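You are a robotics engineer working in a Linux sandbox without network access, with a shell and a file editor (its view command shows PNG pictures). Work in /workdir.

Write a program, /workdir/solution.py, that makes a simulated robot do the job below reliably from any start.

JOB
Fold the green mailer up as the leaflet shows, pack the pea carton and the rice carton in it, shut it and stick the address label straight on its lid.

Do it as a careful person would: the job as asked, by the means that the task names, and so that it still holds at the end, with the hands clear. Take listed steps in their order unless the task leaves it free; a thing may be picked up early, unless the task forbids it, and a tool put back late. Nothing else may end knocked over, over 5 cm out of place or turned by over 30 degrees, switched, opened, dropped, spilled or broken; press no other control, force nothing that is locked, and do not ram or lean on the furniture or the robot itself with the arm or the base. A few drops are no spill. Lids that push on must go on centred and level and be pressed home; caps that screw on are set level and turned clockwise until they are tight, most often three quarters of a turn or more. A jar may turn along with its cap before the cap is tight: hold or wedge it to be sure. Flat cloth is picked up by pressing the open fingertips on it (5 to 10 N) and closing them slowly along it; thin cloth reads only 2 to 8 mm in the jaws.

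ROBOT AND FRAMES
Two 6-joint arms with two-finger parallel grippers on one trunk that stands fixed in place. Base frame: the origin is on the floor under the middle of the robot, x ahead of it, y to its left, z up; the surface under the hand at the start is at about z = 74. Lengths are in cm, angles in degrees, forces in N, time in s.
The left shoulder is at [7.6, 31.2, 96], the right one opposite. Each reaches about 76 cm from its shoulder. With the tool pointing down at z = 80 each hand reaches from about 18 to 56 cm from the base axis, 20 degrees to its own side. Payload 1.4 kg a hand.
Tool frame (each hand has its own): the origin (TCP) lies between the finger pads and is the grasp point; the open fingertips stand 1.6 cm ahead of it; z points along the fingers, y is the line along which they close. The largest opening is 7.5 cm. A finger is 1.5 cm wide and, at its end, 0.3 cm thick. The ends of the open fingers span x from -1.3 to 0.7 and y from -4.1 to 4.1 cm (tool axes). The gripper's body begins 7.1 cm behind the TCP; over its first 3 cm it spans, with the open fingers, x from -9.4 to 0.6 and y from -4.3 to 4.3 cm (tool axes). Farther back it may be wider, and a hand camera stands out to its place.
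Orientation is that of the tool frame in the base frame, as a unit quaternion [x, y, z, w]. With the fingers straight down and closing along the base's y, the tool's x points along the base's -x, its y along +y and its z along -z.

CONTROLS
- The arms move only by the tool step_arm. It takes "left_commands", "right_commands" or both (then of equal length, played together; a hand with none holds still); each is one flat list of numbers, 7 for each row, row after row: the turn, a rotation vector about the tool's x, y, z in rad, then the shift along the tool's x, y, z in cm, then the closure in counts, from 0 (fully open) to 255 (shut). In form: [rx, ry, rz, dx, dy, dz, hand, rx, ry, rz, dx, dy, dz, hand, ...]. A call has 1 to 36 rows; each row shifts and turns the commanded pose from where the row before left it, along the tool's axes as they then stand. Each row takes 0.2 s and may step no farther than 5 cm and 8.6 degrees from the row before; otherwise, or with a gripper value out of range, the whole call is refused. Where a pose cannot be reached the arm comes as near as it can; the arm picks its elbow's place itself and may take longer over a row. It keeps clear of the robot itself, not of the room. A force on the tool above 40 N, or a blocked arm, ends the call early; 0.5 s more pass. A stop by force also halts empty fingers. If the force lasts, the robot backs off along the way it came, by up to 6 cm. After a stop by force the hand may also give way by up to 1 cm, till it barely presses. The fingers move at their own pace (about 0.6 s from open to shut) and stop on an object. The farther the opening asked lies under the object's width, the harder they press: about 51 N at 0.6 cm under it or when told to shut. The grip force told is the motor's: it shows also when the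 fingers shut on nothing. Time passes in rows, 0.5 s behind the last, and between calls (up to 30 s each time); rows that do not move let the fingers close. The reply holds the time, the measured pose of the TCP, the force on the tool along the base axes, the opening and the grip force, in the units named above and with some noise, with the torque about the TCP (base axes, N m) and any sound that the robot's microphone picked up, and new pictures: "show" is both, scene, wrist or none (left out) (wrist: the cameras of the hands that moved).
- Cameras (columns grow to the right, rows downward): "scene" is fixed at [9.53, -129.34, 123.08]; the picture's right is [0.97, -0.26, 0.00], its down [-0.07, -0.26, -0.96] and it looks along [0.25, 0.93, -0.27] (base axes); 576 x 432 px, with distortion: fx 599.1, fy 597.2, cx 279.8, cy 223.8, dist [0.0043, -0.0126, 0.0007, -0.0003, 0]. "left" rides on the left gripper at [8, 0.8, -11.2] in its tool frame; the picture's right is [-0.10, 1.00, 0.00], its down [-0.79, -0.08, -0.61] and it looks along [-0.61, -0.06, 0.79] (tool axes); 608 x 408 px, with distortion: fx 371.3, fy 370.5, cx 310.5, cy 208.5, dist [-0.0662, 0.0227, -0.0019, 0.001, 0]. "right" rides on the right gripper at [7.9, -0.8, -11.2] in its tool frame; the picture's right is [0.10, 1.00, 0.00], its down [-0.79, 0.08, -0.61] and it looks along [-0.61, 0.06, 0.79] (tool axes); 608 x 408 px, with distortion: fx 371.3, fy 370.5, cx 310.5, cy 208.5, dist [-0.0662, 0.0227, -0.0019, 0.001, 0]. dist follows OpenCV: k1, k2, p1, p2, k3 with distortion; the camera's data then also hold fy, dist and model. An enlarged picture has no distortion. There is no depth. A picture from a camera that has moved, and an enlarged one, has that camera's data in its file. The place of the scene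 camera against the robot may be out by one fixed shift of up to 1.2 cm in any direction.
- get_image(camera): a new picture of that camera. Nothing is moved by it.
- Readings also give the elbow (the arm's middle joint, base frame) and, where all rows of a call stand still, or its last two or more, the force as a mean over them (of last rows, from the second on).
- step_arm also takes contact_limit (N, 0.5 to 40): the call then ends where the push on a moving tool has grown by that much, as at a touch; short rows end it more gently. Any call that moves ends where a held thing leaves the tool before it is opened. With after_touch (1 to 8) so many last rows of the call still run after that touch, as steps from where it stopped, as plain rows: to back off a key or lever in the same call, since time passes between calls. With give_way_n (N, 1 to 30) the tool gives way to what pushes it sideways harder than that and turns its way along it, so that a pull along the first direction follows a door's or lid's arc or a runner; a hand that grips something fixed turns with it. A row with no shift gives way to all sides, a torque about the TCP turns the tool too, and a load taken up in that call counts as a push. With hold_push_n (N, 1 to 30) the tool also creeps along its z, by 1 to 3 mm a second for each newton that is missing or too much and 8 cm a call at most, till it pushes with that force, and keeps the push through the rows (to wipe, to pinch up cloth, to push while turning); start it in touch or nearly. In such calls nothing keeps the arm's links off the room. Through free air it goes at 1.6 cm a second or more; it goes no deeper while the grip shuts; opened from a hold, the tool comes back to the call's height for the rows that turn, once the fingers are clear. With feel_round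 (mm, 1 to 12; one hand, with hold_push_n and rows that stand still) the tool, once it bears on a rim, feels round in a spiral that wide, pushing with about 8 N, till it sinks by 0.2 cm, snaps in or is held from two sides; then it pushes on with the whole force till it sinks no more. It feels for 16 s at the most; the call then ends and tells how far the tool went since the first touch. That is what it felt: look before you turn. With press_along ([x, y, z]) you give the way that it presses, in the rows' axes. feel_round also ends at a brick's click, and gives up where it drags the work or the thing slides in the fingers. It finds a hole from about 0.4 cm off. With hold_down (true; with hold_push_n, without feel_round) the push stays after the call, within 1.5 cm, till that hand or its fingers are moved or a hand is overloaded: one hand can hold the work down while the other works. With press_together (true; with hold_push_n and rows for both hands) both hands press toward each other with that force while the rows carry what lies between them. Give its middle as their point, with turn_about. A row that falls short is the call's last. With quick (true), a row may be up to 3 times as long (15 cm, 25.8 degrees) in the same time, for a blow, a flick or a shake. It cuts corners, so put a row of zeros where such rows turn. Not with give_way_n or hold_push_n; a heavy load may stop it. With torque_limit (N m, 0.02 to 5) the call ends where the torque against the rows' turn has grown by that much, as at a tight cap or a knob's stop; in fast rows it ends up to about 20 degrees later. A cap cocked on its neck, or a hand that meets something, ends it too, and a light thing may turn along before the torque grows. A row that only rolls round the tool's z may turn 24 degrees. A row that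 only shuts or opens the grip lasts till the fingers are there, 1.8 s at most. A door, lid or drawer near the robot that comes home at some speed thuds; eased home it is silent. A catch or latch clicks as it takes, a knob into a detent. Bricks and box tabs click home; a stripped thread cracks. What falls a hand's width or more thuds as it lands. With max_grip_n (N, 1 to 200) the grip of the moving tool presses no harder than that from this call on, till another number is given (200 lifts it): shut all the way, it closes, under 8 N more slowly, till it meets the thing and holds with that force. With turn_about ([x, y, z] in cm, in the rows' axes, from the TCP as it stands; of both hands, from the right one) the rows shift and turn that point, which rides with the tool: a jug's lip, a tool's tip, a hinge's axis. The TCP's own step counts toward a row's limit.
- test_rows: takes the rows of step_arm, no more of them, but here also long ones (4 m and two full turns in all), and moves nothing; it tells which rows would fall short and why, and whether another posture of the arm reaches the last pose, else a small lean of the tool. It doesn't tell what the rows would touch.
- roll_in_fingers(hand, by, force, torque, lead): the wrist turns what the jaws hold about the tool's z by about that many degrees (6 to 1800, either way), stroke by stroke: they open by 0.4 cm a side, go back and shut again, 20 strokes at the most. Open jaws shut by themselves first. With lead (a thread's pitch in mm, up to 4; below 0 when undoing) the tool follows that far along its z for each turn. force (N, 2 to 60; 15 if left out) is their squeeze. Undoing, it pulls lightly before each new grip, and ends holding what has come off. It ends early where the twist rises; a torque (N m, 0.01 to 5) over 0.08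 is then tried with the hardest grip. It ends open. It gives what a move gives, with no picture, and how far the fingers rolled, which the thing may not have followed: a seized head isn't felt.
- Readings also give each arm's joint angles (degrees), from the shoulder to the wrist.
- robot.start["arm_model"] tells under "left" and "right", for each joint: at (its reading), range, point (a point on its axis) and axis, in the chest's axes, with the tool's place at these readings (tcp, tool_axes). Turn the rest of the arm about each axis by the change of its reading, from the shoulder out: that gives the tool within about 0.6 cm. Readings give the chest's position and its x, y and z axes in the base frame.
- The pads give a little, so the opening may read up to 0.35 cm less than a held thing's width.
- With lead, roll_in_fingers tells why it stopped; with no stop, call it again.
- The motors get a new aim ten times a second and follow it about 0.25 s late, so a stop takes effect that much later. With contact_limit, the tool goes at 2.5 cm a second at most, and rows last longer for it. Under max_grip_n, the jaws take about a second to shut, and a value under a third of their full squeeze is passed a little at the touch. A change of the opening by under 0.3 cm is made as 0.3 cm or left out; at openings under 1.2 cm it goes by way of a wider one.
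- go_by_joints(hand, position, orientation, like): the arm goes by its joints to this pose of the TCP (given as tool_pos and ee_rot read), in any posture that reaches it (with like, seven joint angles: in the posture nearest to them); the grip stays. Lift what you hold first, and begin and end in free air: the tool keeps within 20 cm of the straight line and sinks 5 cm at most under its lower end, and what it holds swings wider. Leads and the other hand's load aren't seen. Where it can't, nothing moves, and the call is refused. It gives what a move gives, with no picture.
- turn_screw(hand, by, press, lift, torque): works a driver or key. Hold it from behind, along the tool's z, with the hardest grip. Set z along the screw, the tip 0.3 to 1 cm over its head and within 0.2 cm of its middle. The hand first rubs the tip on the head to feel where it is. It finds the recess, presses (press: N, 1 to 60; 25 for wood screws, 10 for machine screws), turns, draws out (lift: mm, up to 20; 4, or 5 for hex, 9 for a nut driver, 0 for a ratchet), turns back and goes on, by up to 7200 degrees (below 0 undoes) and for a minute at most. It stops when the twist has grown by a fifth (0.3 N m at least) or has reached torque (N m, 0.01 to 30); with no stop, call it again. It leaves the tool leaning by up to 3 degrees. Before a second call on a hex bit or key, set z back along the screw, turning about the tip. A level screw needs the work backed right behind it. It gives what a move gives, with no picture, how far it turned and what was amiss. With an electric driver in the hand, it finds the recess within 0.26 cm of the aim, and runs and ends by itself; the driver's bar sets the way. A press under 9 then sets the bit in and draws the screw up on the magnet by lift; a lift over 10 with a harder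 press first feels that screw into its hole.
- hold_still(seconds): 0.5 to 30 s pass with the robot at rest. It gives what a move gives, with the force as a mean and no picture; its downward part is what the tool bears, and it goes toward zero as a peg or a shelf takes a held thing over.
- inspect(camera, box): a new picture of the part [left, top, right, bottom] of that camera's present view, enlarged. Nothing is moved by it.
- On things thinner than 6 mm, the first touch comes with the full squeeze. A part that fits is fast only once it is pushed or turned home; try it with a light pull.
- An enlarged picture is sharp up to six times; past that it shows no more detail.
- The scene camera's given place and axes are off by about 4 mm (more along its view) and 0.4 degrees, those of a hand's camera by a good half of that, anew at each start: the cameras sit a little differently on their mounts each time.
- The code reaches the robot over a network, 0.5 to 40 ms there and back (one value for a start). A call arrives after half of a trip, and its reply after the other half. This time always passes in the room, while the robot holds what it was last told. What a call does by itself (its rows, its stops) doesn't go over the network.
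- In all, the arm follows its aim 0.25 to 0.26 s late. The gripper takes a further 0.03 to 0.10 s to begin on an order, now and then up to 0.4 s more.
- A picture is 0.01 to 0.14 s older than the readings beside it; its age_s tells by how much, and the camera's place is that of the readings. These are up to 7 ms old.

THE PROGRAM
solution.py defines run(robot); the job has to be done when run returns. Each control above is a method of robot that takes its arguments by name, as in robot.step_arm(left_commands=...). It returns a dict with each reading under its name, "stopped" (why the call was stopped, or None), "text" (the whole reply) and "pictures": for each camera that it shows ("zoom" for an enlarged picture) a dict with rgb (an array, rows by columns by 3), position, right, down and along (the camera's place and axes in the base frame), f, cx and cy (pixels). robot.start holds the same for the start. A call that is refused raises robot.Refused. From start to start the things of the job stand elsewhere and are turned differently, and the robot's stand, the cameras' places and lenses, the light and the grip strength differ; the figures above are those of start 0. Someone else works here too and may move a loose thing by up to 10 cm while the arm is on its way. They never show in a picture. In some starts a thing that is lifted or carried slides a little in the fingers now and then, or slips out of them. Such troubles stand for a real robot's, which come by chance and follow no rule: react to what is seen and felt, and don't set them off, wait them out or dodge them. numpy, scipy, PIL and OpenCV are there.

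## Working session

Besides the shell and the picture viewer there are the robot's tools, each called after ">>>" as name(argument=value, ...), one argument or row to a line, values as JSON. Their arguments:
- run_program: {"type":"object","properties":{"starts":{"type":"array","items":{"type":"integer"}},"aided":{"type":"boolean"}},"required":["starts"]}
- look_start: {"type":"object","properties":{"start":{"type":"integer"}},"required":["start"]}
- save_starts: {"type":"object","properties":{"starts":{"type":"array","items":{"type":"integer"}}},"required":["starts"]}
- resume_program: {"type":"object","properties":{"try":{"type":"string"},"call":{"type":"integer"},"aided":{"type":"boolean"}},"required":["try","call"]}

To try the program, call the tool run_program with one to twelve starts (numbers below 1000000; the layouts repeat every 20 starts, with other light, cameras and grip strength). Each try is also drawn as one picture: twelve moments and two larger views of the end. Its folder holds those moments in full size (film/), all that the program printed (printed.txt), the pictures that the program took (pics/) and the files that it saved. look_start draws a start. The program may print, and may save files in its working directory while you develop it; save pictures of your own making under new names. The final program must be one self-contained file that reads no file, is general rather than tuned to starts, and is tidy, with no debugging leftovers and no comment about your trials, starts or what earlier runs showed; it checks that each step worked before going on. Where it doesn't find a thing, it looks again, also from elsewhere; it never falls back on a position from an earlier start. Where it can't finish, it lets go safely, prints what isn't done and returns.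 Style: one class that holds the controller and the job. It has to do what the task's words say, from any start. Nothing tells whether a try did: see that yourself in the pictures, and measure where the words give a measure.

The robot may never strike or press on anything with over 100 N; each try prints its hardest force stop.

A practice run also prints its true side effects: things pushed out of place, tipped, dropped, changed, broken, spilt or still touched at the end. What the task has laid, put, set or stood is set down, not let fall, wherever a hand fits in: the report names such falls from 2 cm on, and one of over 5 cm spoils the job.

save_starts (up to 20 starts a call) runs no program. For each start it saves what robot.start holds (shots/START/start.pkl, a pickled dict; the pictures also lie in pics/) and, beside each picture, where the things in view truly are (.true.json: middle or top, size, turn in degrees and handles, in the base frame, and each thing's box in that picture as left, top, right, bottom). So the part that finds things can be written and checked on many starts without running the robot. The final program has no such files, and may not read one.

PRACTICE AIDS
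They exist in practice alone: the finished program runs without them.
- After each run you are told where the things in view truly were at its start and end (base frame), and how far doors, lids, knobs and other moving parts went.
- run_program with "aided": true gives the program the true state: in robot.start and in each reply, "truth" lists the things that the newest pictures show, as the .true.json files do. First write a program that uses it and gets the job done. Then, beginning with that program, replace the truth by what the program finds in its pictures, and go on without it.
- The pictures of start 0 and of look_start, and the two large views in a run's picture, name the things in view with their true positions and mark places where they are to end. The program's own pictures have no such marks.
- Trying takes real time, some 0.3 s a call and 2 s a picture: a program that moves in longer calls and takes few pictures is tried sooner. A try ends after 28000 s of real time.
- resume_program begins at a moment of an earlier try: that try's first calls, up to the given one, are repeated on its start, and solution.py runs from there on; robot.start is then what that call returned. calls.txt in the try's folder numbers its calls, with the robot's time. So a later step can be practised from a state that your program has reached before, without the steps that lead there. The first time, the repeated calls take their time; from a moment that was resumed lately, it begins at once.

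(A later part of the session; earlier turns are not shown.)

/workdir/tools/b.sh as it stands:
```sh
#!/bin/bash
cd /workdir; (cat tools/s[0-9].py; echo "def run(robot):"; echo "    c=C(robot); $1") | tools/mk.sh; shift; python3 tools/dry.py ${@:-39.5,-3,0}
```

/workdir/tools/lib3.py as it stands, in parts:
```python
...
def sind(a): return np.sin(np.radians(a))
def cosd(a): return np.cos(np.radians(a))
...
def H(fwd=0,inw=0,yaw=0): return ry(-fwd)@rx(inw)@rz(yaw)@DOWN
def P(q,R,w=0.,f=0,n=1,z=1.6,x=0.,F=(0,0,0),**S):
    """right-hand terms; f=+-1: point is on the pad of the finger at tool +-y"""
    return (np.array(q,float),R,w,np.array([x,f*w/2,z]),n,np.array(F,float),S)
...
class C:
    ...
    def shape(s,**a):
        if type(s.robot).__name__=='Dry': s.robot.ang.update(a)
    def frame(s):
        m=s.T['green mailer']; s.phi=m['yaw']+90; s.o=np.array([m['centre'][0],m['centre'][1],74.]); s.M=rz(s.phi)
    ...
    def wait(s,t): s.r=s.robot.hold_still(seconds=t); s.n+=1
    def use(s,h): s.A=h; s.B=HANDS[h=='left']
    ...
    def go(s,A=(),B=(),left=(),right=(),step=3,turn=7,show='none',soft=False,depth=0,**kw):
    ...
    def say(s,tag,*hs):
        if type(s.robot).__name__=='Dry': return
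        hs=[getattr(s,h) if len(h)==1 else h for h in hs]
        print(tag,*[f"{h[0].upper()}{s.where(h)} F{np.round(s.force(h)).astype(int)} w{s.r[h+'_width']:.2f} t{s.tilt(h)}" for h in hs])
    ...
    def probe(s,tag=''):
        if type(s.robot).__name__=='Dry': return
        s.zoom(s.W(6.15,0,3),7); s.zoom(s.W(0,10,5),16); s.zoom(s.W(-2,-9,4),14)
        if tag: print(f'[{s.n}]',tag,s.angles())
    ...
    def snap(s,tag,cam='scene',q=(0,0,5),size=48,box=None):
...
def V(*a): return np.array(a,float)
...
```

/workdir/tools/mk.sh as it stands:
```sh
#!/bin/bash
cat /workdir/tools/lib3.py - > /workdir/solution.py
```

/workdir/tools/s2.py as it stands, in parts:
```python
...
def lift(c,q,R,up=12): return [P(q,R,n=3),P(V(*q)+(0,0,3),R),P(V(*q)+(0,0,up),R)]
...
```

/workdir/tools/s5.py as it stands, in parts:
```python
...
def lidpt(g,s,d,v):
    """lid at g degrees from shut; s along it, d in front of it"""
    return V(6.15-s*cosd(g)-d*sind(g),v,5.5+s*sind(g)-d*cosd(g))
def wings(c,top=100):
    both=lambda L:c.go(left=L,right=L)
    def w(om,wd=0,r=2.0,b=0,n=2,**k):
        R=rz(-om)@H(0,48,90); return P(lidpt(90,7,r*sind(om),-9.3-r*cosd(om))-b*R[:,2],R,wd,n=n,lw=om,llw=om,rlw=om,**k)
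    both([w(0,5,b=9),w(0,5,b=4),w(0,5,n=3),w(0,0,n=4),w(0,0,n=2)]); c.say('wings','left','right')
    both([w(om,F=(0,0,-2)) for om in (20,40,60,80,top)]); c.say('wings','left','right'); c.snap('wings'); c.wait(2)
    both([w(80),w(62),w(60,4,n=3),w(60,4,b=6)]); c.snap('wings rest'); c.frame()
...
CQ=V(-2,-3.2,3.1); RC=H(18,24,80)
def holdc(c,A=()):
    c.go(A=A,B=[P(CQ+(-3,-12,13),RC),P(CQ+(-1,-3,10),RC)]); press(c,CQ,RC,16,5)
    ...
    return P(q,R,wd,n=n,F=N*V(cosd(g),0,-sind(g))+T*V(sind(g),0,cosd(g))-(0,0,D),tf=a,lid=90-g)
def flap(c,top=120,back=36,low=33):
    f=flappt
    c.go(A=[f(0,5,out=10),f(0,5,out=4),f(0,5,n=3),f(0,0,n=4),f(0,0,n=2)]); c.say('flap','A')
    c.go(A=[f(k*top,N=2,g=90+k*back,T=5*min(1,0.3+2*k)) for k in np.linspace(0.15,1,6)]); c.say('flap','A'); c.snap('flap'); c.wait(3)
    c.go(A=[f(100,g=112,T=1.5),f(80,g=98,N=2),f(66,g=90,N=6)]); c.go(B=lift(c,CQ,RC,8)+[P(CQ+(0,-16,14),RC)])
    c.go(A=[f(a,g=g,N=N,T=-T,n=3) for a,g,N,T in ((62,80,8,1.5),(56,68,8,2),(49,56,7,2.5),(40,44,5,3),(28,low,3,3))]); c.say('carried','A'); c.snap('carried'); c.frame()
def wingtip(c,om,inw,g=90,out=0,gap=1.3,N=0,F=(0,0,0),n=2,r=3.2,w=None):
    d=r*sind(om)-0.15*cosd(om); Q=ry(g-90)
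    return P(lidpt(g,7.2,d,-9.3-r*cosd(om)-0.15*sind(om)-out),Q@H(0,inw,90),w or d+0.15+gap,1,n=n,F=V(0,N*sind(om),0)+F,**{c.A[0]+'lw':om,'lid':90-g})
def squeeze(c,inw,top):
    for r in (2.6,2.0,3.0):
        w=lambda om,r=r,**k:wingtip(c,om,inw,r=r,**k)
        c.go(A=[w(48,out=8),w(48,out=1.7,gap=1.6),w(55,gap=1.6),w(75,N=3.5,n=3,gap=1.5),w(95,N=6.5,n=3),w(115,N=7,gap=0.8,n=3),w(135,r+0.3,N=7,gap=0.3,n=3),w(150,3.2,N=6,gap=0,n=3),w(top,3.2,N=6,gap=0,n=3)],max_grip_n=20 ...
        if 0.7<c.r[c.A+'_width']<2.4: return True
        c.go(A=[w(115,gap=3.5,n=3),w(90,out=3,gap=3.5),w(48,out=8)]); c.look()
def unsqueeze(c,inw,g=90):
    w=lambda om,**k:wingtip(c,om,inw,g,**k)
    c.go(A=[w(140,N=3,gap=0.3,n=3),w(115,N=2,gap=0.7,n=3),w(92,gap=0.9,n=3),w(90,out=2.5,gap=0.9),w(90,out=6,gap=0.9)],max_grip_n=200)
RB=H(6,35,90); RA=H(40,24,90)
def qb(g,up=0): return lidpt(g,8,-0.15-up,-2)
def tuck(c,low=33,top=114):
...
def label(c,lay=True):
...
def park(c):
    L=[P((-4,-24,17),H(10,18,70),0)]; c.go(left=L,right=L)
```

```bash
cd /workdir; python3 - <<'E'
import re
s=open('tools/s5.py').read()
i=s.index("def flap(c"); j=s.index("def wingtip")
s=s[:i]+'''def flap(c,top=108,back=30):
    f=flappt
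    c.go(A=[f(0,5,out=10),f(0,5,out=4),f(0,5,n=3),f(0,0,n=4),f(0,0,n=2)]); c.say('flap','A')
    c.go(A=[f(k*top,N=2,g=90+k*back,T=5*min(1,0.3+2*k)) for k in np.linspace(0.15,1,6)]); c.say('flap','A'); c.wait(3)
    c.go(A=[f(88,g=108,T=1.5),f(68,g=94),f(54,g=86),f(54,3,g=88,n=4),f(54,3,g=88,out=6)]); c.snap('flap rest')
'''+s[j:]
i=s.index("RB=H(6,35,90)"); j=s.index("def aim")
s=s[:i]+'''def tuck(c,top=116,r=3.3,inw=28):
    def st(g,a,fwd,gap=0,N=0,T=0,up=0,n=3,w=None):
        d=r*sind(a)-0.15*cosd(a)
        return P(lidpt(g,12+r*cosd(a)+0.15*sind(a)+up,d,0),H(fwd,inw+np.clip(g-55,0,35)/3,90),w or (d+0.15+gap)/cosd(90-g-fwd),1,n=n,F=N*V(cosd(g),0,-sind(g))-T*V(sind(g),0,cosd(g)),lid=90-g,tf=a)
    bk=lambda g,fwd,w,T,up=0,n=3:P(lidpt(g,8.2,-0.15-up,0),H(fwd,inw,90),w,-1,n=n,F=-T*V(sind(g),0,cosd(g)),lid=90-g,tf=95)
    c.go(A=[P((0,-12,24),H(5,45,90),4),st(90,55,0,up=3.5,w=4),st(90,55,0,w=4),st(90,75,0,N=3,w=4),st(87,90,0,N=5,w=4)]); c.say('on','A'); c.snap('on')
    c.go(A=[st(78,100,0,0.4,6,1.5),st(66,108,0,0.3,7,2.5),st(55,top,2,0.1,7,2.5)]); c.say('55','A'); c.snap('55'); c.probe('55')
    c.go(A=[st(42,top,13,0,6.5,2.8),st(29,top,25,0,6,2.8)]); c.say('29','A'); print(st(29,top,25)[0]); c.snap('29'); c.probe('29')
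    c.go(A=[st(22,top,31,0,6,2.8),st(14,top-6,34,0,5,3.5)]); c.say('14','A'); c.snap('14')
    c.go(A=[bk(13,20,4.4,6),bk(10,10,6,7),bk(4,8,6,9),bk(0,8,6,12),bk(0,8,6,12)]); c.say('home','A'); c.snap('home')
    c.go(A=[bk(0,8,6,0),bk(0,8,6,0,4)]); c.snap('shut'); c.wait(5); c.probe('shut'); c.frame()
def shut(c):
    wings(c)
    for h in ('right','left'):
        park(c); c.use(h); holdc(c); squeeze(c,60,160); c.wait(1.5); unsqueeze(c,60)
        if h=='right': c.go(B=lift(c,CQ,RC,8))
    c.probe('wings'); c.frame(); flap(c); c.go(B=lift(c,CQ,RC,8)+[PARK]); c.probe('flap'); c.frame(); tuck(c); park(c)
PARK=P((-4,-24,17),H(10,18,70),0)
'''+s[j:]
open('tools/s5.py','w').write(s)
E
cat > /tmp/body.txt <<'E'
c.shape(bw=90,fw=90,fe=90,be=90,row=90,rwt=90,riw=90,low=90,lwt=90,liw=90); park(c)
    shut(c); label(c); print(c.most)
E
tools/b.sh "$(cat /tmp/body.txt)" 41.2,-2.4,-2 38.5,4,0 38.5,-10,0 2>&1 | cut -c1-330
```

```text
== 41.2,-2.4,-2
  call 3/15: arms 2.6 m5-m5 r14
-- wings -- wings rest   call 9/30: R:tf -0.0 finger r27
-- squeezed   call 10/13: R:tf 0.2 finger r2
  call 16/30: L:tf -0.0 finger r27
-- squeezed   call 17/13: L:tf 0.2 finger r2
-- flap rest -- on -- 55 [-4.7  0.   8. ]
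-- 29 -- 14 -- home -- shut label grip 60 24 -90
-- under -- pinch -- peel -- off -- off {'name': 'address label', 'centre': [37, -44, 82.4], 'yaw': -67}
-- over -- z13 -- z10 -- z7    short right 0.1cm 4deg
-- free -- label [ -2.7 -41.7   8.4] {'name': 'address label', 'centre': [37, -44, 82.4], 'yaw': -67}
[10.1 17.8]
t 129
== 38.5,4,0
  call 3/15: arms 1.9 m5-m5 r14
-- wings -- wings rest   call 9/30: R:tf -0.0 finger r27
-- squeezed   call 10/13: R:tf 0.2 finger r2
  call 16/30: L:tf -0.0 finger r27
-- squeezed   call 17/13: L:tf 0.2 finger r2
-- flap rest -- on -- 55 [-4.7  0.   8. ]
-- 29 -- 14 -- home -- shut Traceback (most recent call last):
  File "/workdir/tools/dry.py", line 52, in <module>
    print('==',a); d=Dry(*map(float,a.split(','))); m.run(d); print('t',round(d.t))
                                                    ~~~~~^^^
  File "/workdir/solution.py", line 457, in run
    shut(c); label(c); print(c.most)
             ~~~~~^^^
  File "/workdir/solution.py", line 440, in label
    fw,inw,yaw=next((f,i,y) for f in (60,52,45,37,30,22) for i,y in ((0,90),(0,-90),(12,-90),(-10,90),(24,-90),(32,-90)) if fits(c.W(-6,0,0),c.M@H(f,i,y)) and fits(c.W(-2,0,4),c.M@H(f,i,y)) and fits(box[0]+V(-2.7,-2,6),rz(box[1])@H(40,i,y)))
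               ~~~~^^^^^^^^^^^^^^^^^^^^^^^^^^^^^^^^^^^^^^^^^^^^^^^^^^^^^^^^^^^^^^^^^^^^^^^^^^^^^^^^^^^^^^^^^^^^^^^^^^^^^^^^^^^^^^^^^^^^^^^^^^^^^^^^^^^^^^^^^^^^^^^^^^^^^^^^^^^^^^^^^^^^^^^^^^^^^^^^^^^^^^^^^^^^^^^^^^^^^^^^^^^^^^^^^^^^^^^^^^^^^^
StopIteration
```

>>> resume_program(
  try="056_start0",
  call=237,
  aided=true,
)

```text
start 0: the program ran to its end; ended at 605 s after 97 calls; force stops 0; side effects: none; picture: runs/060_start0/film.png
truly, at the start (base frame, cm): green mailer middle [42.0, -0.3, 74.1], turned -75.0 degrees; pea carton middle [38.1, 30.7, 76.3], turned -78.0 degrees; green mailer inside top [42.4, -0.2, 74.3], turned -75.0 degrees; rice carton middle [49.0, 32.3, 76.3], turned -85.0 degrees; address label middle [36.8, -44.4, 82.4], turned -67.0 degrees; green mailer right front ear middle [36.9, -14.8, 74.1], turned to -0.0 degrees (shut 90.0, open 0.0); green mailer front wall middle [33.5, -2.6, 74.1], turned to 0.0 degrees (shut 90.0, open 0.0); green mailer right outer wall middle [45.4, -12.8, 74.1], turned to 0.0 degrees (shut 90.0, open 0.0); green mailer right wall top middle [46.2, -15.7, 74.1], turned to 0.0 degrees (shut 90.0, open 0.0); green mailer right inner wall middle [46.9, -18.5, 74.1], turned to 0.0 degrees (shut 90.0, open 0.0); green mailer left front ear middle [30.3, 9.7, 74.1], turned to -0.0 degrees (shut 90.0, open 0.0); green mailer right back ear middle [53.7, -10.3, 74.1], turned to 0.0 degrees (shut 90.0, open 0.0); green mailer back wall middle [50.5, 2.0, 74.1], turned to -0.0 degrees (shut 90.0, open 0.0); green mailer left outer wall middle [38.6, 12.3, 74.1], turned to 0.0 degrees (shut 90.0, open 0.0); parcel goods board middle [43.6, 31.5, 75.9], turned -81.0 degrees; green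 mailer left wall top middle [37.8, 15.2, 74.1], turned to 0.0 degrees (shut 90.0, open 0.0)
truly, at the end (base frame, cm): green mailer middle [45.8, 6.4, 74.1], turned -82.0 degrees; pea carton middle [46.5, 0.5, 75.7], turned 13.0 degrees; green mailer inside top [46.2, 6.5, 74.3], turned -82.0 degrees; rice carton middle [45.1, 10.5, 75.7], turned 9.0 degrees; address label middle [27.3, -37.9, 82.4], turned -119.0 degrees; green mailer lid middle [46.9, 6.6, 83.0], turned to 52.7 degrees (shut 90.0, open 0.0); green mailer tuck flap middle [39.9, 5.6, 86.0], turned to 48.1 degrees (shut 90.0, open 0.0); green mailer left lid wing middle [44.4, 15.5, 81.5], turned to 90.3 degrees (shut 90.0, open 0.0); green mailer left wall top middle [44.4, 16.4, 79.5], turned to 82.5 degrees (shut 90.0, open 0.0); green mailer back wall middle [51.8, 7.3, 76.8], turned to 91.4 degrees (shut 90.0, open 0.0); green mailer right lid wing middle [46.9, -2.7, 81.5], turned to 89.2 degrees (shut 90.0, open 0.0); green mailer front wall middle [39.7, 5.6, 76.8], turned to 90.9 degrees (shut 90.0, open 0.0); green mailer left inner wall middle [44.5, 16.0, 76.9], turned to 96.7 degrees (shut 90.0, open 0.0); green mailer right wall top middle [47.1, -3.5, 79.5], turned to 83.9 degrees (shut 90.0, open 0.0); green mailer left outer wall middle [44.4, 16.7, 76.8], turned to 89.5 degrees (shut 90.0, open 0.0); green mailer right inner wall middle [47.1, -3.1, 76.9], turned to 95.3 degrees (shut 90.0, open 0.0)
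truly, parts that move: green mailer right front ear turns from 90 (shut) to 0 (open) degrees: -0 at the start, -0 to 89.5 on the way, 89.5 at the end; green mailer front wall turns from 90 (shut) to 0 (open) degrees: 0 at the start, 0 to 91.3 on the way, 90.9 at the end; green mailer right outer wall turns from 90 (shut) to 0 (open) degrees: 0 at the start, 0 to 89.5 on the way, 89.5 at the end; green mailer right wall top turns from 90 (shut) to 0 (open) degrees: 0 at the start, 0 to 83.9 on the way, 83.9 at the end; green mailer right inner wall turns from 90 (shut) to 0 (open) degrees: 0 at the start, 0 to 95.3 on the way, 95.3 at the end; green mailer left front ear turns from 90 (shut) to 0 (open) degrees: -0 at the start, -0 to 89.6 on the way, 89.5 at the end; green mailer right back ear turns from 90 (shut) to 0 (open) degrees: 0 at the start, 0 to 0 on the way, 0 at the end; green mailer back wall turns from 90 (shut) to 0 (open) degrees: -0 at the start, -0 to 91.5 on the way, 91.4 at the end
4.6 5.7 2.0 
home L[-2.7 -1.7  5.6] F[-4 -2 19] w5.97 t[ 6 25]
[61] home bw=91 fw=91 lbe=90 lfe=90 liw=97 llw=90 low=90 lwt=82 l=87 rfe=90 riw=95 rlw=89 row=90 rwt=84 tf=37 | 43.8 5.9 5.0 
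[63] shut bw=91 fw=91 lbe=90 lfe=90 liw=97 llw=90 low=90 lwt=82 l=65 rfe=90 riw=95 rlw=89 row=90 rwt=84 tf=47 | 44.2 5.7 6.0 
[67] shut bw=91 fw=91 lbe=90 lfe=90 liw=97 llw=90 low=90 lwt=82 l=65 rfe=90 riw=95 rlw=89 row=90 rwt=84 tf=47
label grip 60 24 -90
under R[-3.9  0.2 -1.4] F[-1 -5 -2] w2.99 t[60 25]
[73] under bw=91 fw=91 lbe=90 lfe=90 liw=97 llw=90 low=90 lwt=82 l=51 rfe=90 riw=95 rlw=89 row=90 rwt=84 tf=48 | 44.1 5.8 6.0 
label R[-2.7  0.2  1.8] F[-3 -5  3] w0.02 t[64 24]
[75] pinch bw=91 fw=91 lbe=90 lfe=90 liw=97 llw=90 low=90 lwt=82 l=51 rfe=90 riw=95 rlw=89 row=90 rwt=84 tf=48 | 44.1 5.8 6.0 
[77] peel bw=91 fw=91 lbe=90 lfe=90 liw=97 llw=90 low=90 lwt=82 l=51 rfe=90 riw=95 rlw=89 row=90 rwt=84 tf=48 | 44.1 5.8 6.0 
off R[-1.6  0.   3.8] F[  4   0 -16] w0.03 t[54 25]
[79] off bw=91 fw=91 lbe=90 lfe=90 liw=97 llw=90 low=90 lwt=82 l=51 rfe=90 riw=95 rlw=89 row=90 rwt=84 tf=48 | 44.1 5.8 6.0 
[80] off bw=91 fw=91 lbe=90 lfe=90 liw=97 llw=90 low=90 lwt=82 l=51 rfe=90 riw=95 rlw=89 row=90 rwt=84 tf=48 | 44.1 5.8 6.0 
{'name': 'address label', 'centre': [37.4, -43.9, 84.3], 'size': [10.0, 9.2, 0.0], 'yaw': -63.0, 'tilt': 5, 'foot_top_z': [82.7, 85.9]}
STOP stopped in row 9 (right hand): the held thing left the tool; the comma {'right': array([0.5, 0.6])}
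   at stop L[ -3.2 -24.2  16.9] F[-2  0  0] w0.00 t[ 8 18] R[ -8.5 -26.3  16.8] F[-2 -1  0] w0.00 t[48 31]
[84] over bw=91 fw=91 lbe=90 lfe=90 liw=97 llw=90 low=90 lwt=82 l=51 rfe=90 riw=95 rlw=89 row=90 rwt=84 tf=48 | 44.1 5.8 6.0 
[86] z13 bw=91 fw=91 lbe=90 lfe=90 liw=97 llw=90 low=90 lwt=82 l=51 rfe=90 riw=95 rlw=89 row=90 rwt=84 tf=48 | 44.1 5.8 6.0 
[88] z10 bw=91 fw=91 lbe=90 lfe=90 liw=97 llw=90 low=90 lwt=82 l=58 rfe=90 riw=95 rlw=89 row=90 rwt=84 tf=48 | 44.7 6.0 6.0 
[90] z7 bw=90 fw=91 lbe=90 lfe=90 liw=97 llw=90 low=90 lwt=82 l=72 rfe=90 riw=95 rlw=89 row=90 rwt=84 tf=48 | 45.8 6.5 8.0 
[95] free bw=92 fw=91 lbe=90 lfe=90 liw=97 llw=90 low=90 lwt=82 l=86 rfe=90 riw=95 rlw=89 row=90 rwt=84 tf=48 | 45.8 6.5 8.0 
[97] label bw=91 fw=91 lbe=90 lfe=90 liw=97 llw=90 low=90 lwt=82 l=53 rfe=90 riw=95 rlw=89 row=90 rwt=84 tf=48 | 45.8 6.4 8.0 
[-21.4 -41.6   8.4] {'name': 'address label', 'centre': [27.3, -37.9, 82.4], 'size': [10.0, 9.2, 0.0], 'yaw': -119.0, 'tilt': 0, 'foot_top_z': [82.3, 82.5]}
[10.  17.8]
```

```bash
cd /workdir; cut -c1-260 runs/060_start0/printed.txt | sed 's/bw=9. fw=9. lbe=90 lfe=90 liw=97//' | head -42
```

```text
wings L[  6.5 -11.5  12.3] F[ 0 -1  1] w0.22 t[ 1 48] R[  5.9 -11.2  12.3] F[0 0 2] w0.22 t[-1 48]
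wings L[ 3.6 -9.  11.7] F[-2 -2  1] w0.20 t[45 -5] R[ 3.9 -9.5 11.8] F[-4 -4  2] w0.20 t[47 -9]
[7] wings lbe=90 lfe=90 liw=97 llw=100 low=90 lwt=82 riw=95 rlw=96 row=90 rwt=84 | 40.9 -1.8 -4.0 
[10] wings rest lbe=90 lfe=90 liw=97 llw=55 low=90 lwt=82 riw=95 rlw=52 row=90 rwt=84 | 40.9 -1.9 -4.0 
squeezed R[ 4.9 -6.1 13. ] F[-3 -2  3] w1.41 t[ 0 61]
[16] squeezed  llw=55 low=90 lwt=82 riw=95 rlw=162 row=90 rwt=84 | 40.9 -1.9 -4.0 
[19] squeezed  llw=55 low=90 lwt=82 riw=95 rlw=162 row=90 rwt=84
squeezed L[ 4.9 -6.1 13. ] F[-3 -3  0] w1.41 t[-4 61]
[28] squeezed  llw=161 low=90 lwt=82 riw=95 rlw=92 row=90 rwt=84 | 40.9 -1.9 -4.0 
[31] squeezed  llw=161 low=90 lwt=82 riw=95 rlw=92 row=90 rwt=84
[36] wings bw=88 fw=90 lbe=90 lfe=90 liw=97 llw=101 low=90 lwt=82 l=-3 riw=95 rlw=92 row=90 rwt=84
flap L[ 6.5 -6.  20.4] F[-1  1  0] w0.24 t[-3 50]
flap L[ 9.8 -6.1 16. ] F[-2  2  7] w0.20 t[76 51]
[41] flap rest  llw=90 low=90 lwt=82 l=-5 riw=95 rlw=92 row=90 rwt=84 tf=56 | 41.1 3.3 6.0 
[45] flap  llw=90 low=90 lwt=82 l=-5 rfe=90 riw=95 rlw=92 row=90 rwt=84 tf=56
on L[ 2.1 -0.1 17. ] F[4 2 5] w3.91 t[-3 38]
[47] on  llw=90 low=90 lwt=82 l=6 rfe=90 riw=95 rlw=92 row=90 rwt=84 tf=101 | 41.9 4.5 6.0 
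55 L[-2.7 -0.6 11.7] F[0 1 5] w3.94 t[ 0 27]
[49] 55  llw=90 low=90 lwt=82 l=45 rfe=90 riw=95 rlw=92 row=90 rwt=84 tf=101 | 43.1 5.0 6.0 
[52] 55  llw=90 low=90 lwt=82 l=45 rfe=90 riw=95 rlw=92 row=90 rwt=84 tf=101
29 L[-4.2 -1.1  7.6] F[1 3 3] w3.88 t[24 28]
[-4.7  0.   8. ]
[54] 29  llw=90 low=90 lwt=82 l=66 rfe=90 riw=95 rlw=92 row=90 rwt=84 tf=88 | 43.7 5.4 4.0 
[57] 29  llw=90 low=90 lwt=82 l=65 rfe=90 riw=95 rlw=92 row=90 rwt=84 tf=88
14 L[-4.5 -1.5  4.9] F[0 0 4] w4.49 t[34 28]
[59] 14  llw=90 low=90 lwt=82 l=76 rfe=90 riw=95 rlw=91 row=90 rwt=84 tf=75 | 44.6 5.7 2.0 
home L[-2.7 -1.7  5.6] F[-4 -2 19] w5.97 t[ 6 25]
[61] home  llw=90 low=90 lwt=82 l=87 rfe=90 riw=95 rlw=89 row=90 rwt=84 tf=37 | 43.8 5.9 5.0 
[63] shut  llw=90 low=90 lwt=82 l=65 rfe=90 riw=95 rlw=89 row=90 rwt=84 tf=47 | 44.2 5.7 6.0 
[67] shut  llw=90 low=90 lwt=82 l=65 rfe=90 riw=95 rlw=89 row=90 rwt=84 tf=47
label grip 60 24 -90
under R[-3.9  0.2 -1.4] F[-1 -5 -2] w2.99 t[60 25]
[73] under  llw=90 low=90 lwt=82 l=51 rfe=90 riw=95 rlw=89 row=90 rwt=84 tf=48 | 44.1 5.8 6.0 
label R[-2.7  0.2  1.8] F[-3 -5  3] w0.02 t[64 24]
[75] pinch  llw=90 low=90 lwt=82 l=51 rfe=90 riw=95 rlw=89 row=90 rwt=84 tf=48 | 44.1 5.8 6.0 
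[77] peel  llw=90 low=90 lwt=82 l=51 rfe=90 riw=95 rlw=89 row=90 rwt=84 tf=48 | 44.1 5.8 6.0 
off R[-1.6  0.   3.8] F[  4   0 -16] w0.03 t[54 25]
[79] off  llw=90 low=90 lwt=82 l=51 rfe=90 riw=95 rlw=89 row=90 rwt=84 tf=48 | 44.1 5.8 6.0 
[80] off  llw=90 low=90 lwt=82 l=51 rfe=90 riw=95 rlw=89 row=90 rwt=84 tf=48 | 44.1 5.8 6.0 
{'name': 'address label', 'centre': [37.4, -43.9, 84.3], 'size': [10.0, 9.2, 0.0], 'yaw': -63.0, 'tilt': 5, 'foot_top_z': [82.7, 85.9]}
STOP stopped in row 9 (right hand): the held thing left the tool; the comma {'right': array([0.5, 0.6])}
   at stop L[ -3.2 -24.2  16.9] F[-2  0  0] w0.00 t[ 8 18] R[ -8.5 -26.3  16.8] F[-2 -1  0] w0.00 t[48 31]
```

View /workdir/runs/060_start0/sheet0.png

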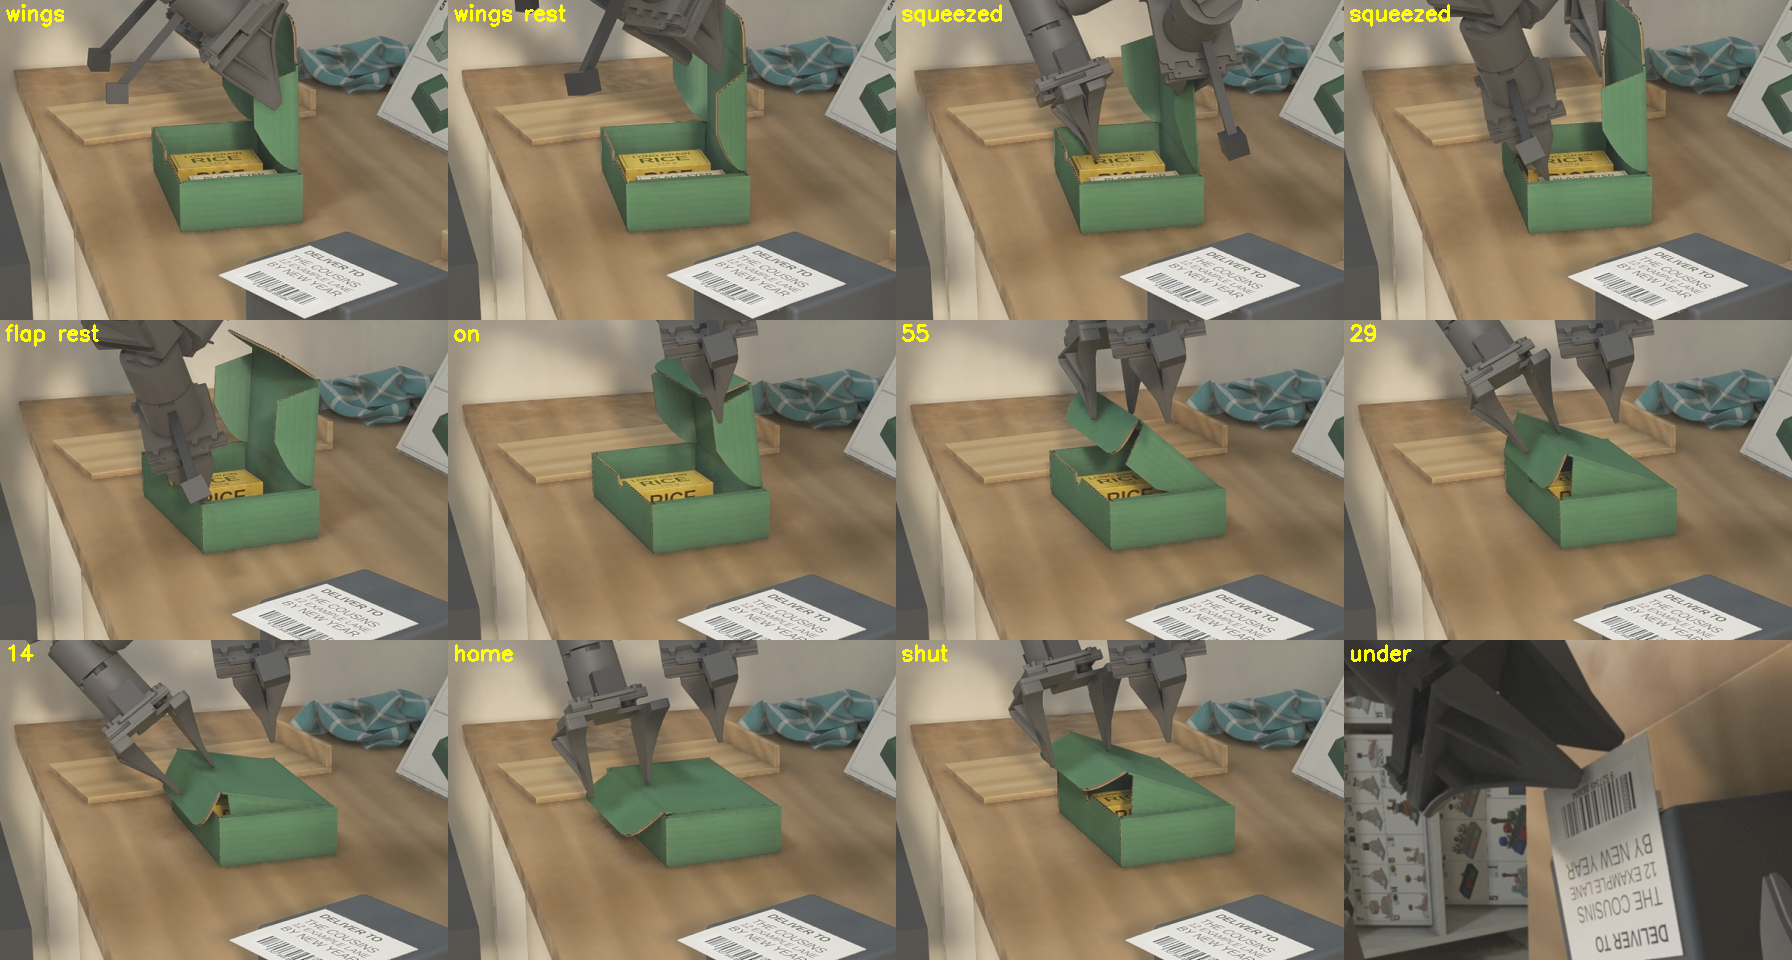

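View /workdir/runs/060_start0/sheet1.png

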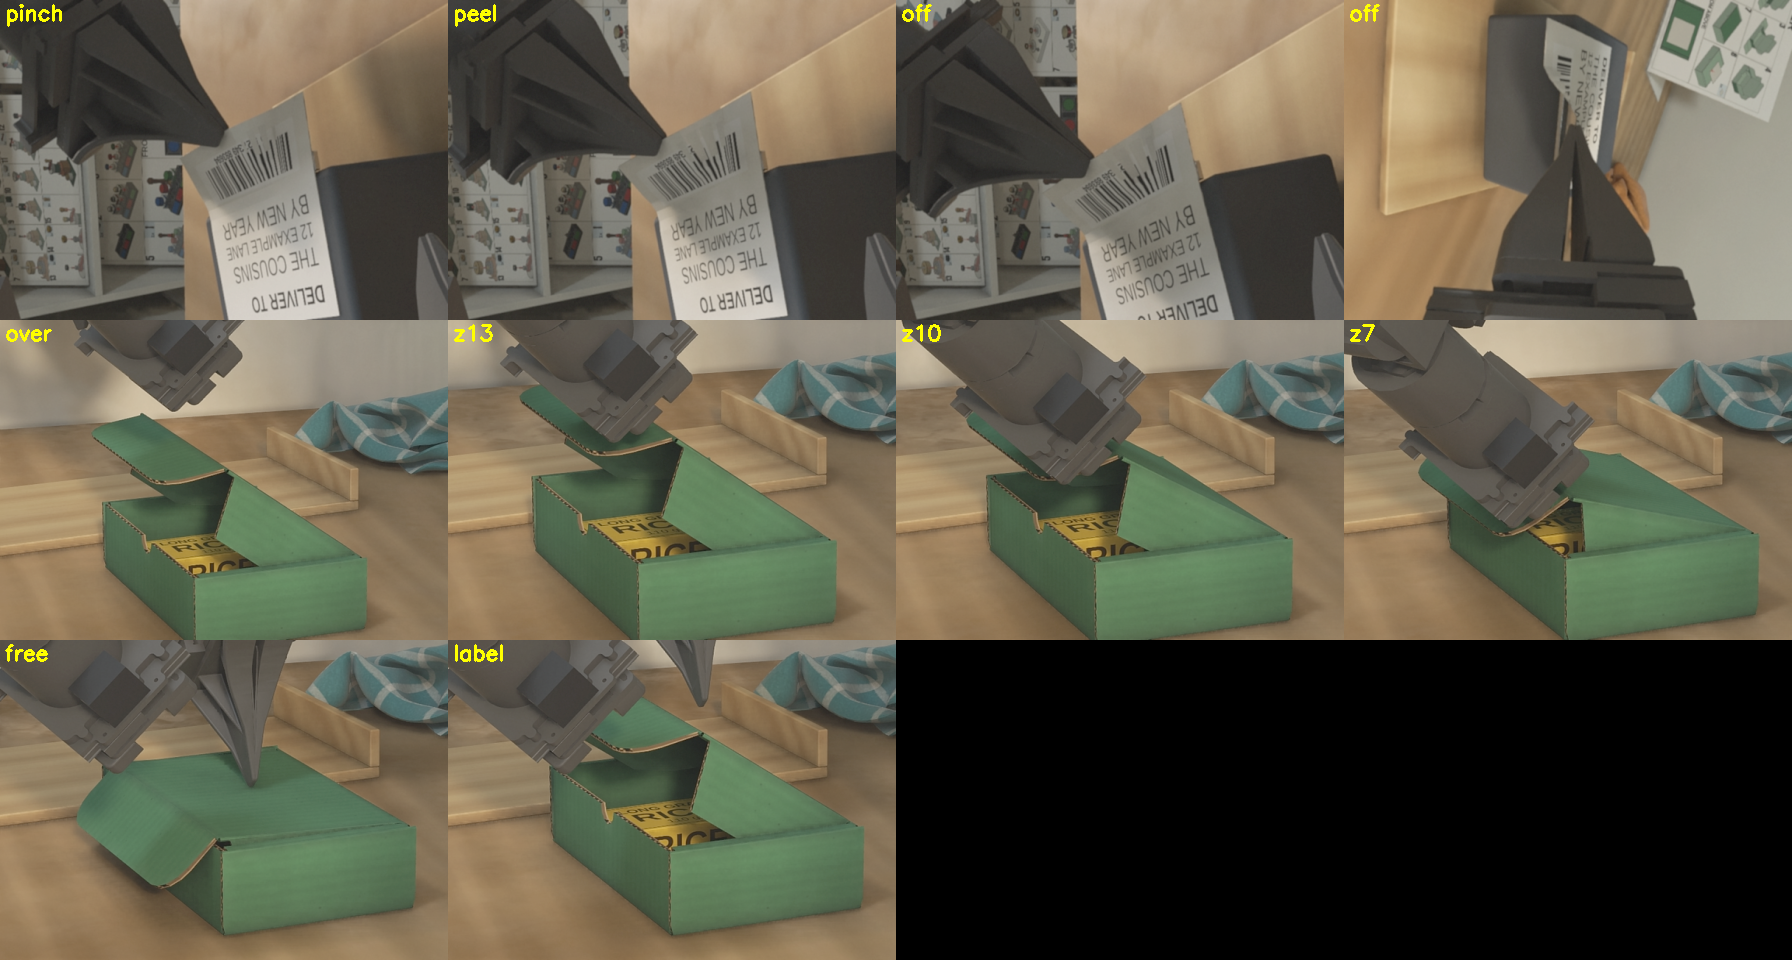

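View /workdir/runs/060_start0/film.png

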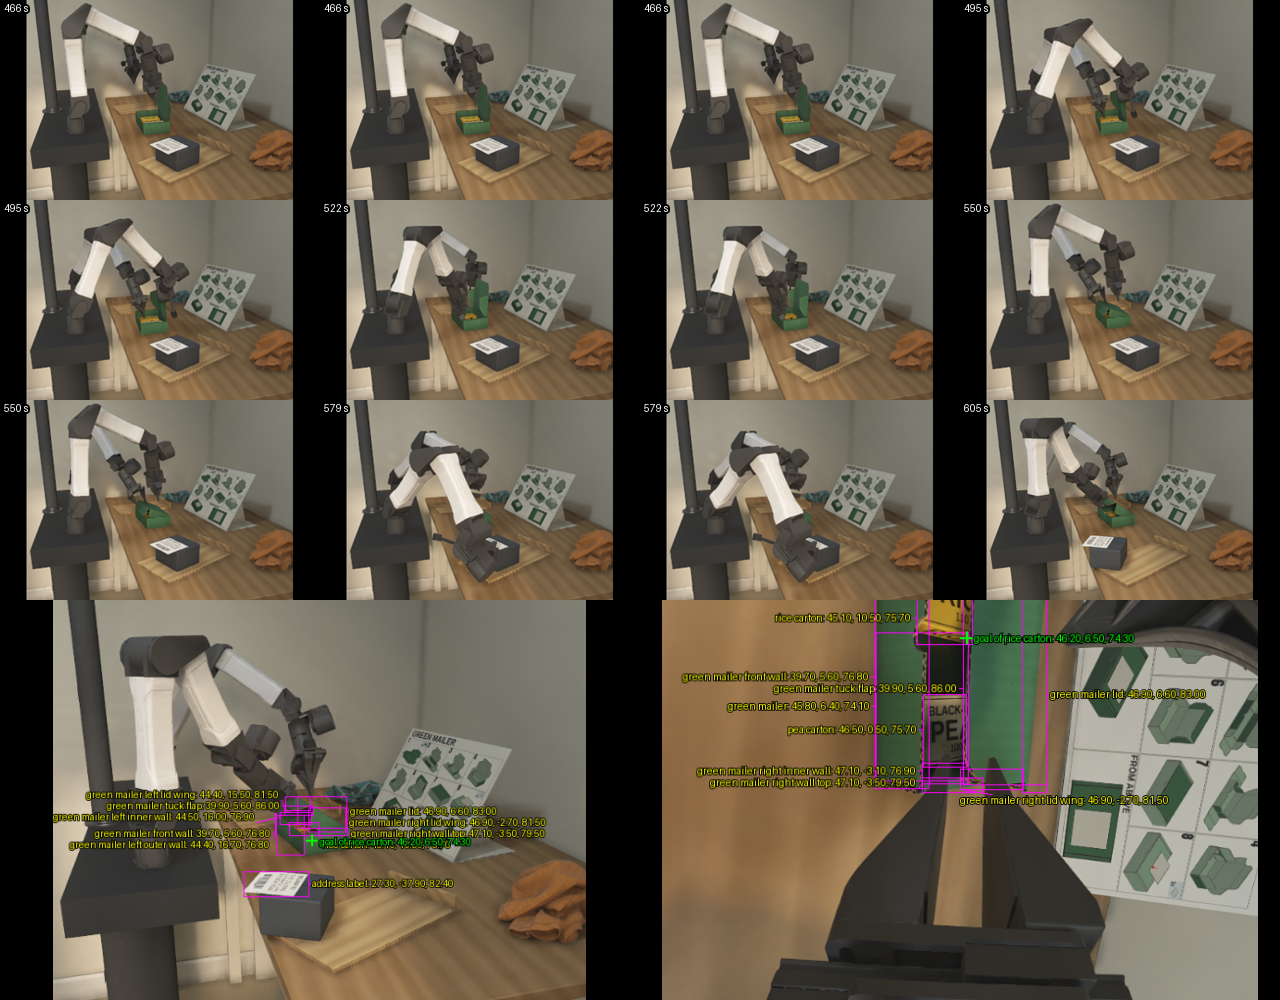

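```bash
cd /workdir; grep -n -i "label\|under\|peel\|off " runs/052_start0/printed.txt | cut -c1-220 | tail -12; sed -n '305,322p' runs/060_start0/calls.txt | cut -c1-160
```

```text
19:24.3 0.1 label grip 30 32 -90
21:[39] under bw=91 fw=92 lbe=88 lfe=90 rbe=88 rfe=94 riw=12 row=52 rwt=52 | 41.4 -2.3 -2.0 
22:label R[-2.8  0.1  1.5] F[-1 -3  4] w0.71 t[32 33]
24:[43] peel bw=91 fw=92 lbe=88 lfe=90 rbe=88 rfe=94 riw=12 row=52 rwt=52 | 41.4 -2.3 -2.0 
26:[45] off bw=91 fw=92 lbe=88 lfe=90 rbe=88 rfe=94 riw=12 row=52 rwt=52 | 41.4 -2.3 -2.0 
27:[46] off bw=91 fw=92 lbe=88 lfe=90 rbe=88 rfe=94 riw=12 row=52 rwt=52 | 41.4 -2.3 -2.0 
305 564.9 s step_arm
306 569.3 s step_arm
307 571.0 s step_arm
308 574.5 s step_arm
309 576.9 s step_arm
310 576.9 s inspect
311 579.3 s step_arm
312 579.3 s inspect
313 581.0 s step_arm
314 581.1 s inspect
315 582.2 s step_arm
316 582.2 s inspect
317 582.3 s get_image
318 587.0 s step_arm
319 589.1 s step_arm
320 591.5 s step_arm
321 591.5 s inspect
322 592.9 s step_arm
```

```bash
cd /workdir; sed -n '18,34p' runs/052_start0/printed.txt | cut -c1-220; ls runs/052_start0/ runs/052_start0/pics | head -80; grep -n "def label" -A16 runs/052_start0/solution.py 2>/dev/null | cut -c1-260
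```

```text
[34] N16 bw=91 fw=92 lbe=88 lfe=90 rbe=90 rfe=94 riw=24 row=90 rwt=71 | 41.3 -2.3 -2.0 
24.3 0.1 label grip 30 32 -90
   short right 0.1cm 4deg
[39] under bw=91 fw=92 lbe=88 lfe=90 rbe=88 rfe=94 riw=12 row=52 rwt=52 | 41.4 -2.3 -2.0 
label R[-2.8  0.1  1.5] F[-1 -3  4] w0.71 t[32 33]
[41] pinch bw=91 fw=92 lbe=88 lfe=90 rbe=88 rfe=94 riw=12 row=52 rwt=52 | 41.4 -2.3 -2.0 
[43] peel bw=91 fw=92 lbe=88 lfe=90 rbe=88 rfe=94 riw=12 row=52 rwt=52 | 41.4 -2.3 -2.0 
   short right 0.1cm 6deg
[45] off bw=91 fw=92 lbe=88 lfe=90 rbe=88 rfe=94 riw=12 row=52 rwt=52 | 41.4 -2.3 -2.0 
[46] off bw=91 fw=92 lbe=88 lfe=90 rbe=88 rfe=94 riw=12 row=52 rwt=52 | 41.4 -2.3 -2.0 
runs/052_start0/:
calls.txt
film
film.png
pics
printed.txt
sheet0.png
solution.py

runs/052_start0/pics:
196_scene.json
196_scene.png
197_scene.json
197_scene.png
207_zoom.json
207_zoom.png
208_zoom.json
208_zoom.png
209_zoom.json
209_zoom.png
213_zoom.json
213_zoom.png
215_zoom.json
215_zoom.png
217_zoom.json
217_zoom.png
219_zoom.json
219_zoom.png
221_zoom.json
221_zoom.png
223_zoom.json
223_zoom.png
226_zoom.json
226_zoom.png
228_zoom.json
228_zoom.png
230_zoom.json
230_zoom.png
232_zoom.json
232_zoom.png
237_zoom.json
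237_zoom.png
239_zoom.json
239_zoom.png
242_zoom.json
242_zoom.png
244_zoom.json
244_zoom.png
245_right.json
245_right.png
397:def label(c,lay=True):
398-    c.use('right'); t=c.T['address label']; box=(c.o,c.phi); c.at(t['centre'],t['yaw']+90); a=c.arm['right']
399-    def fits(p,R): j,ep,er=c.solve('right',p-1.6*R[:,2],R); return ep<0.15 and er<1.5
400-    fw,inw,yaw=next((f,i,y) for f in (30,22,15) for i,y in ((0,90),(0,-90),(12,-90),(-10,90),(24,-90),(32,-90),(40,-90)) if fits(c.W(-6,0,0),c.M@H(f,i,y)) and fits(c.W(-2,0,4),c.M@H(f,i,y)) and fits(box[0]+V(-2.7,-2,6),rz(box[1])@H(30,i,y)))
401-    print('label grip',fw,inw,yaw); R=H(fw,inw,yaw); lo=-1 if yaw<0 else 1
402-    c.go(A=[P((-6,0,9),R,3,lo),P((-6.5,0,-0.6),R,3,lo),P((-4.4,0,-1),R,3,lo,n=4)]); c.snap('under',q=(0,0,0),size=24)
403-    c.go(A=[P((-3.6,0,-0.3),R,2,lo,n=3),P((-3.0,0,0.2),R,0,n=4),P((-3.0,0,0.2),R,0,n=2)]); c.say('label','A'); c.snap('pinch',q=(0,0,0),size=24)
404-    c.go(A=[P((-2.3,0,2),R,n=3),P((-1,0,4.5),R,n=3)]); c.snap('peel',q=(0,0,2),size=24)
405-    c.go(A=[P((0,0,8),R,n=3),P((-1,0,12),R,n=3)]); c.snap('off',q=(0,0,7),size=30); c.snap('off',cam='right'); c.at(*box); R=H(30,inw,yaw)
406-    if not lay: return
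407-    c.go(A=[P((-2.7,-2,17),R)]); c.snap('over',q=(0,0,10),size=32)
408-    for z in (13,10,7): c.go(A=[P((-2.7,-2,z),R,n=4)]); c.snap(f'z{z}',q=(0,0,8),size=28)
409-    RB=H(0,42,90); q=V(2.5,-1,5.65); c.go(B=[P(q+(0,-10,10),RB)]); press(c,q,RB,10,5)
410-    c.go(A=[P((-2.7,-2,7),R,1.5,lo,n=3),P((-7,-2,7.5),R,1.5,lo,n=5),P((-9,-8,12),R,1.5,lo)]); c.snap('free',q=(0,0,6),size=28)
411-    c.go(B=lift(c,q,RB,6)); c.snap('label',q=(0,0,6),size=28); print(c.M.T@(c.T['address label']['centre']-c.o),c.T['address label'])
412-def park(c):
413-    L=[P((-4,-24,17),H(10,18,70),0)]; c.go(left=L,right=L)
```

```bash
cd /workdir; python3 - <<'E'
import cv2,numpy as np
ims=[cv2.resize(cv2.imread(f'runs/052_start0/pics/{n}.png'),(560,400)) for n in ('237_zoom','239_zoom','242_zoom','244_zoom','245_right')]
import glob
f=sorted(glob.glob('runs/060_start0/pics/31*'));print(f)
ims.append(cv2.resize(cv2.imread('runs/060_start0/pics/316_zoom.png'),(560,400)))
cv2.imwrite('/tmp/a.png',np.vstack([np.hstack(ims[:3]),np.hstack(ims[3:])]))
E
tail -5 runs/052_start0/printed.txt | cut -c1-200
```

```text
['runs/060_start0/pics/311_zoom.json', 'runs/060_start0/pics/311_zoom.png', 'runs/060_start0/pics/312_zoom.json', 'runs/060_start0/pics/312_zoom.png', 'runs/060_start0/pics/313_zoom.json', 'runs/060_start0/pics/313_zoom.png', 'runs/060_start0/pics/314_zoom.json', 'runs/060_start0/pics/314_zoom.png', 'runs/060_start0/pics/318_zoom.json', 'runs/060_start0/pics/318_zoom.png', 'runs/060_start0/pics/319_zoom.json', 'runs/060_start0/pics/319_zoom.png']
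[41] pinch bw=91 fw=92 lbe=88 lfe=90 rbe=88 rfe=94 riw=12 row=52 rwt=52 | 41.4 -2.3 -2.0 
[43] peel bw=91 fw=92 lbe=88 lfe=90 rbe=88 rfe=94 riw=12 row=52 rwt=52 | 41.4 -2.3 -2.0 
   short right 0.1cm 6deg
[45] off bw=91 fw=92 lbe=88 lfe=90 rbe=88 rfe=94 riw=12 row=52 rwt=52 | 41.4 -2.3 -2.0 
[46] off bw=91 fw=92 lbe=88 lfe=90 rbe=88 rfe=94 riw=12 row=52 rwt=52 | 41.4 -2.3 -2.0 [ WARN:0@0.045] global loadsave.cpp:275 findDecoder imread_('runs/060_start0/pics/316_zoom.png'): can't open/read file: check file path/integrity
Traceback (most recent call last):
  File "<stdin>", line 5, in <module>
cv2.error: OpenCV(4.12.0) /io/opencv/modules/imgproc/src/resize.cpp:4208: error: (-215:Assertion failed) !ssize.empty() in function 'resize'
```

View /tmp/a.png

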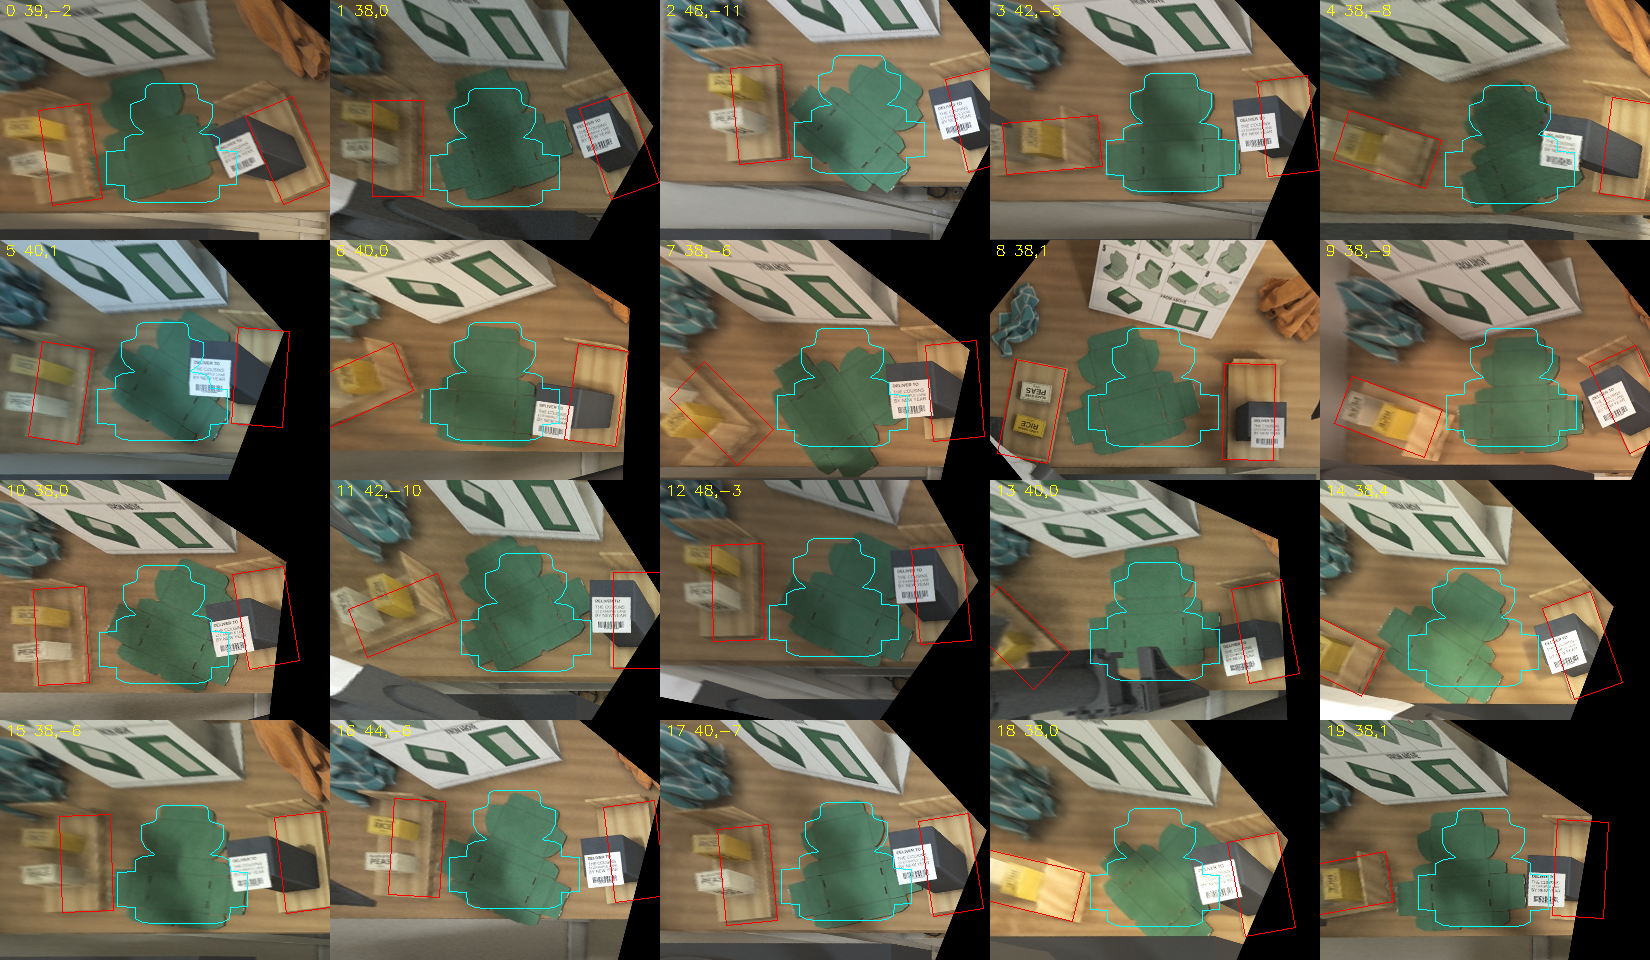

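```bash
cd /workdir; python3 - <<'E'
import cv2,numpy as np
ims=[cv2.resize(cv2.imread(f'runs/052_start0/pics/{n}.png'),(560,400)) for n in ('237_zoom','239_zoom','242_zoom','244_zoom','245_right')]
ims.append(cv2.resize(cv2.imread('runs/060_start0/pics/313_zoom.png'),(560,400)))
cv2.imwrite('/tmp/b.png',np.vstack([np.hstack(ims[:3]),np.hstack(ims[3:])]))
E
```

```text
(no output)
```

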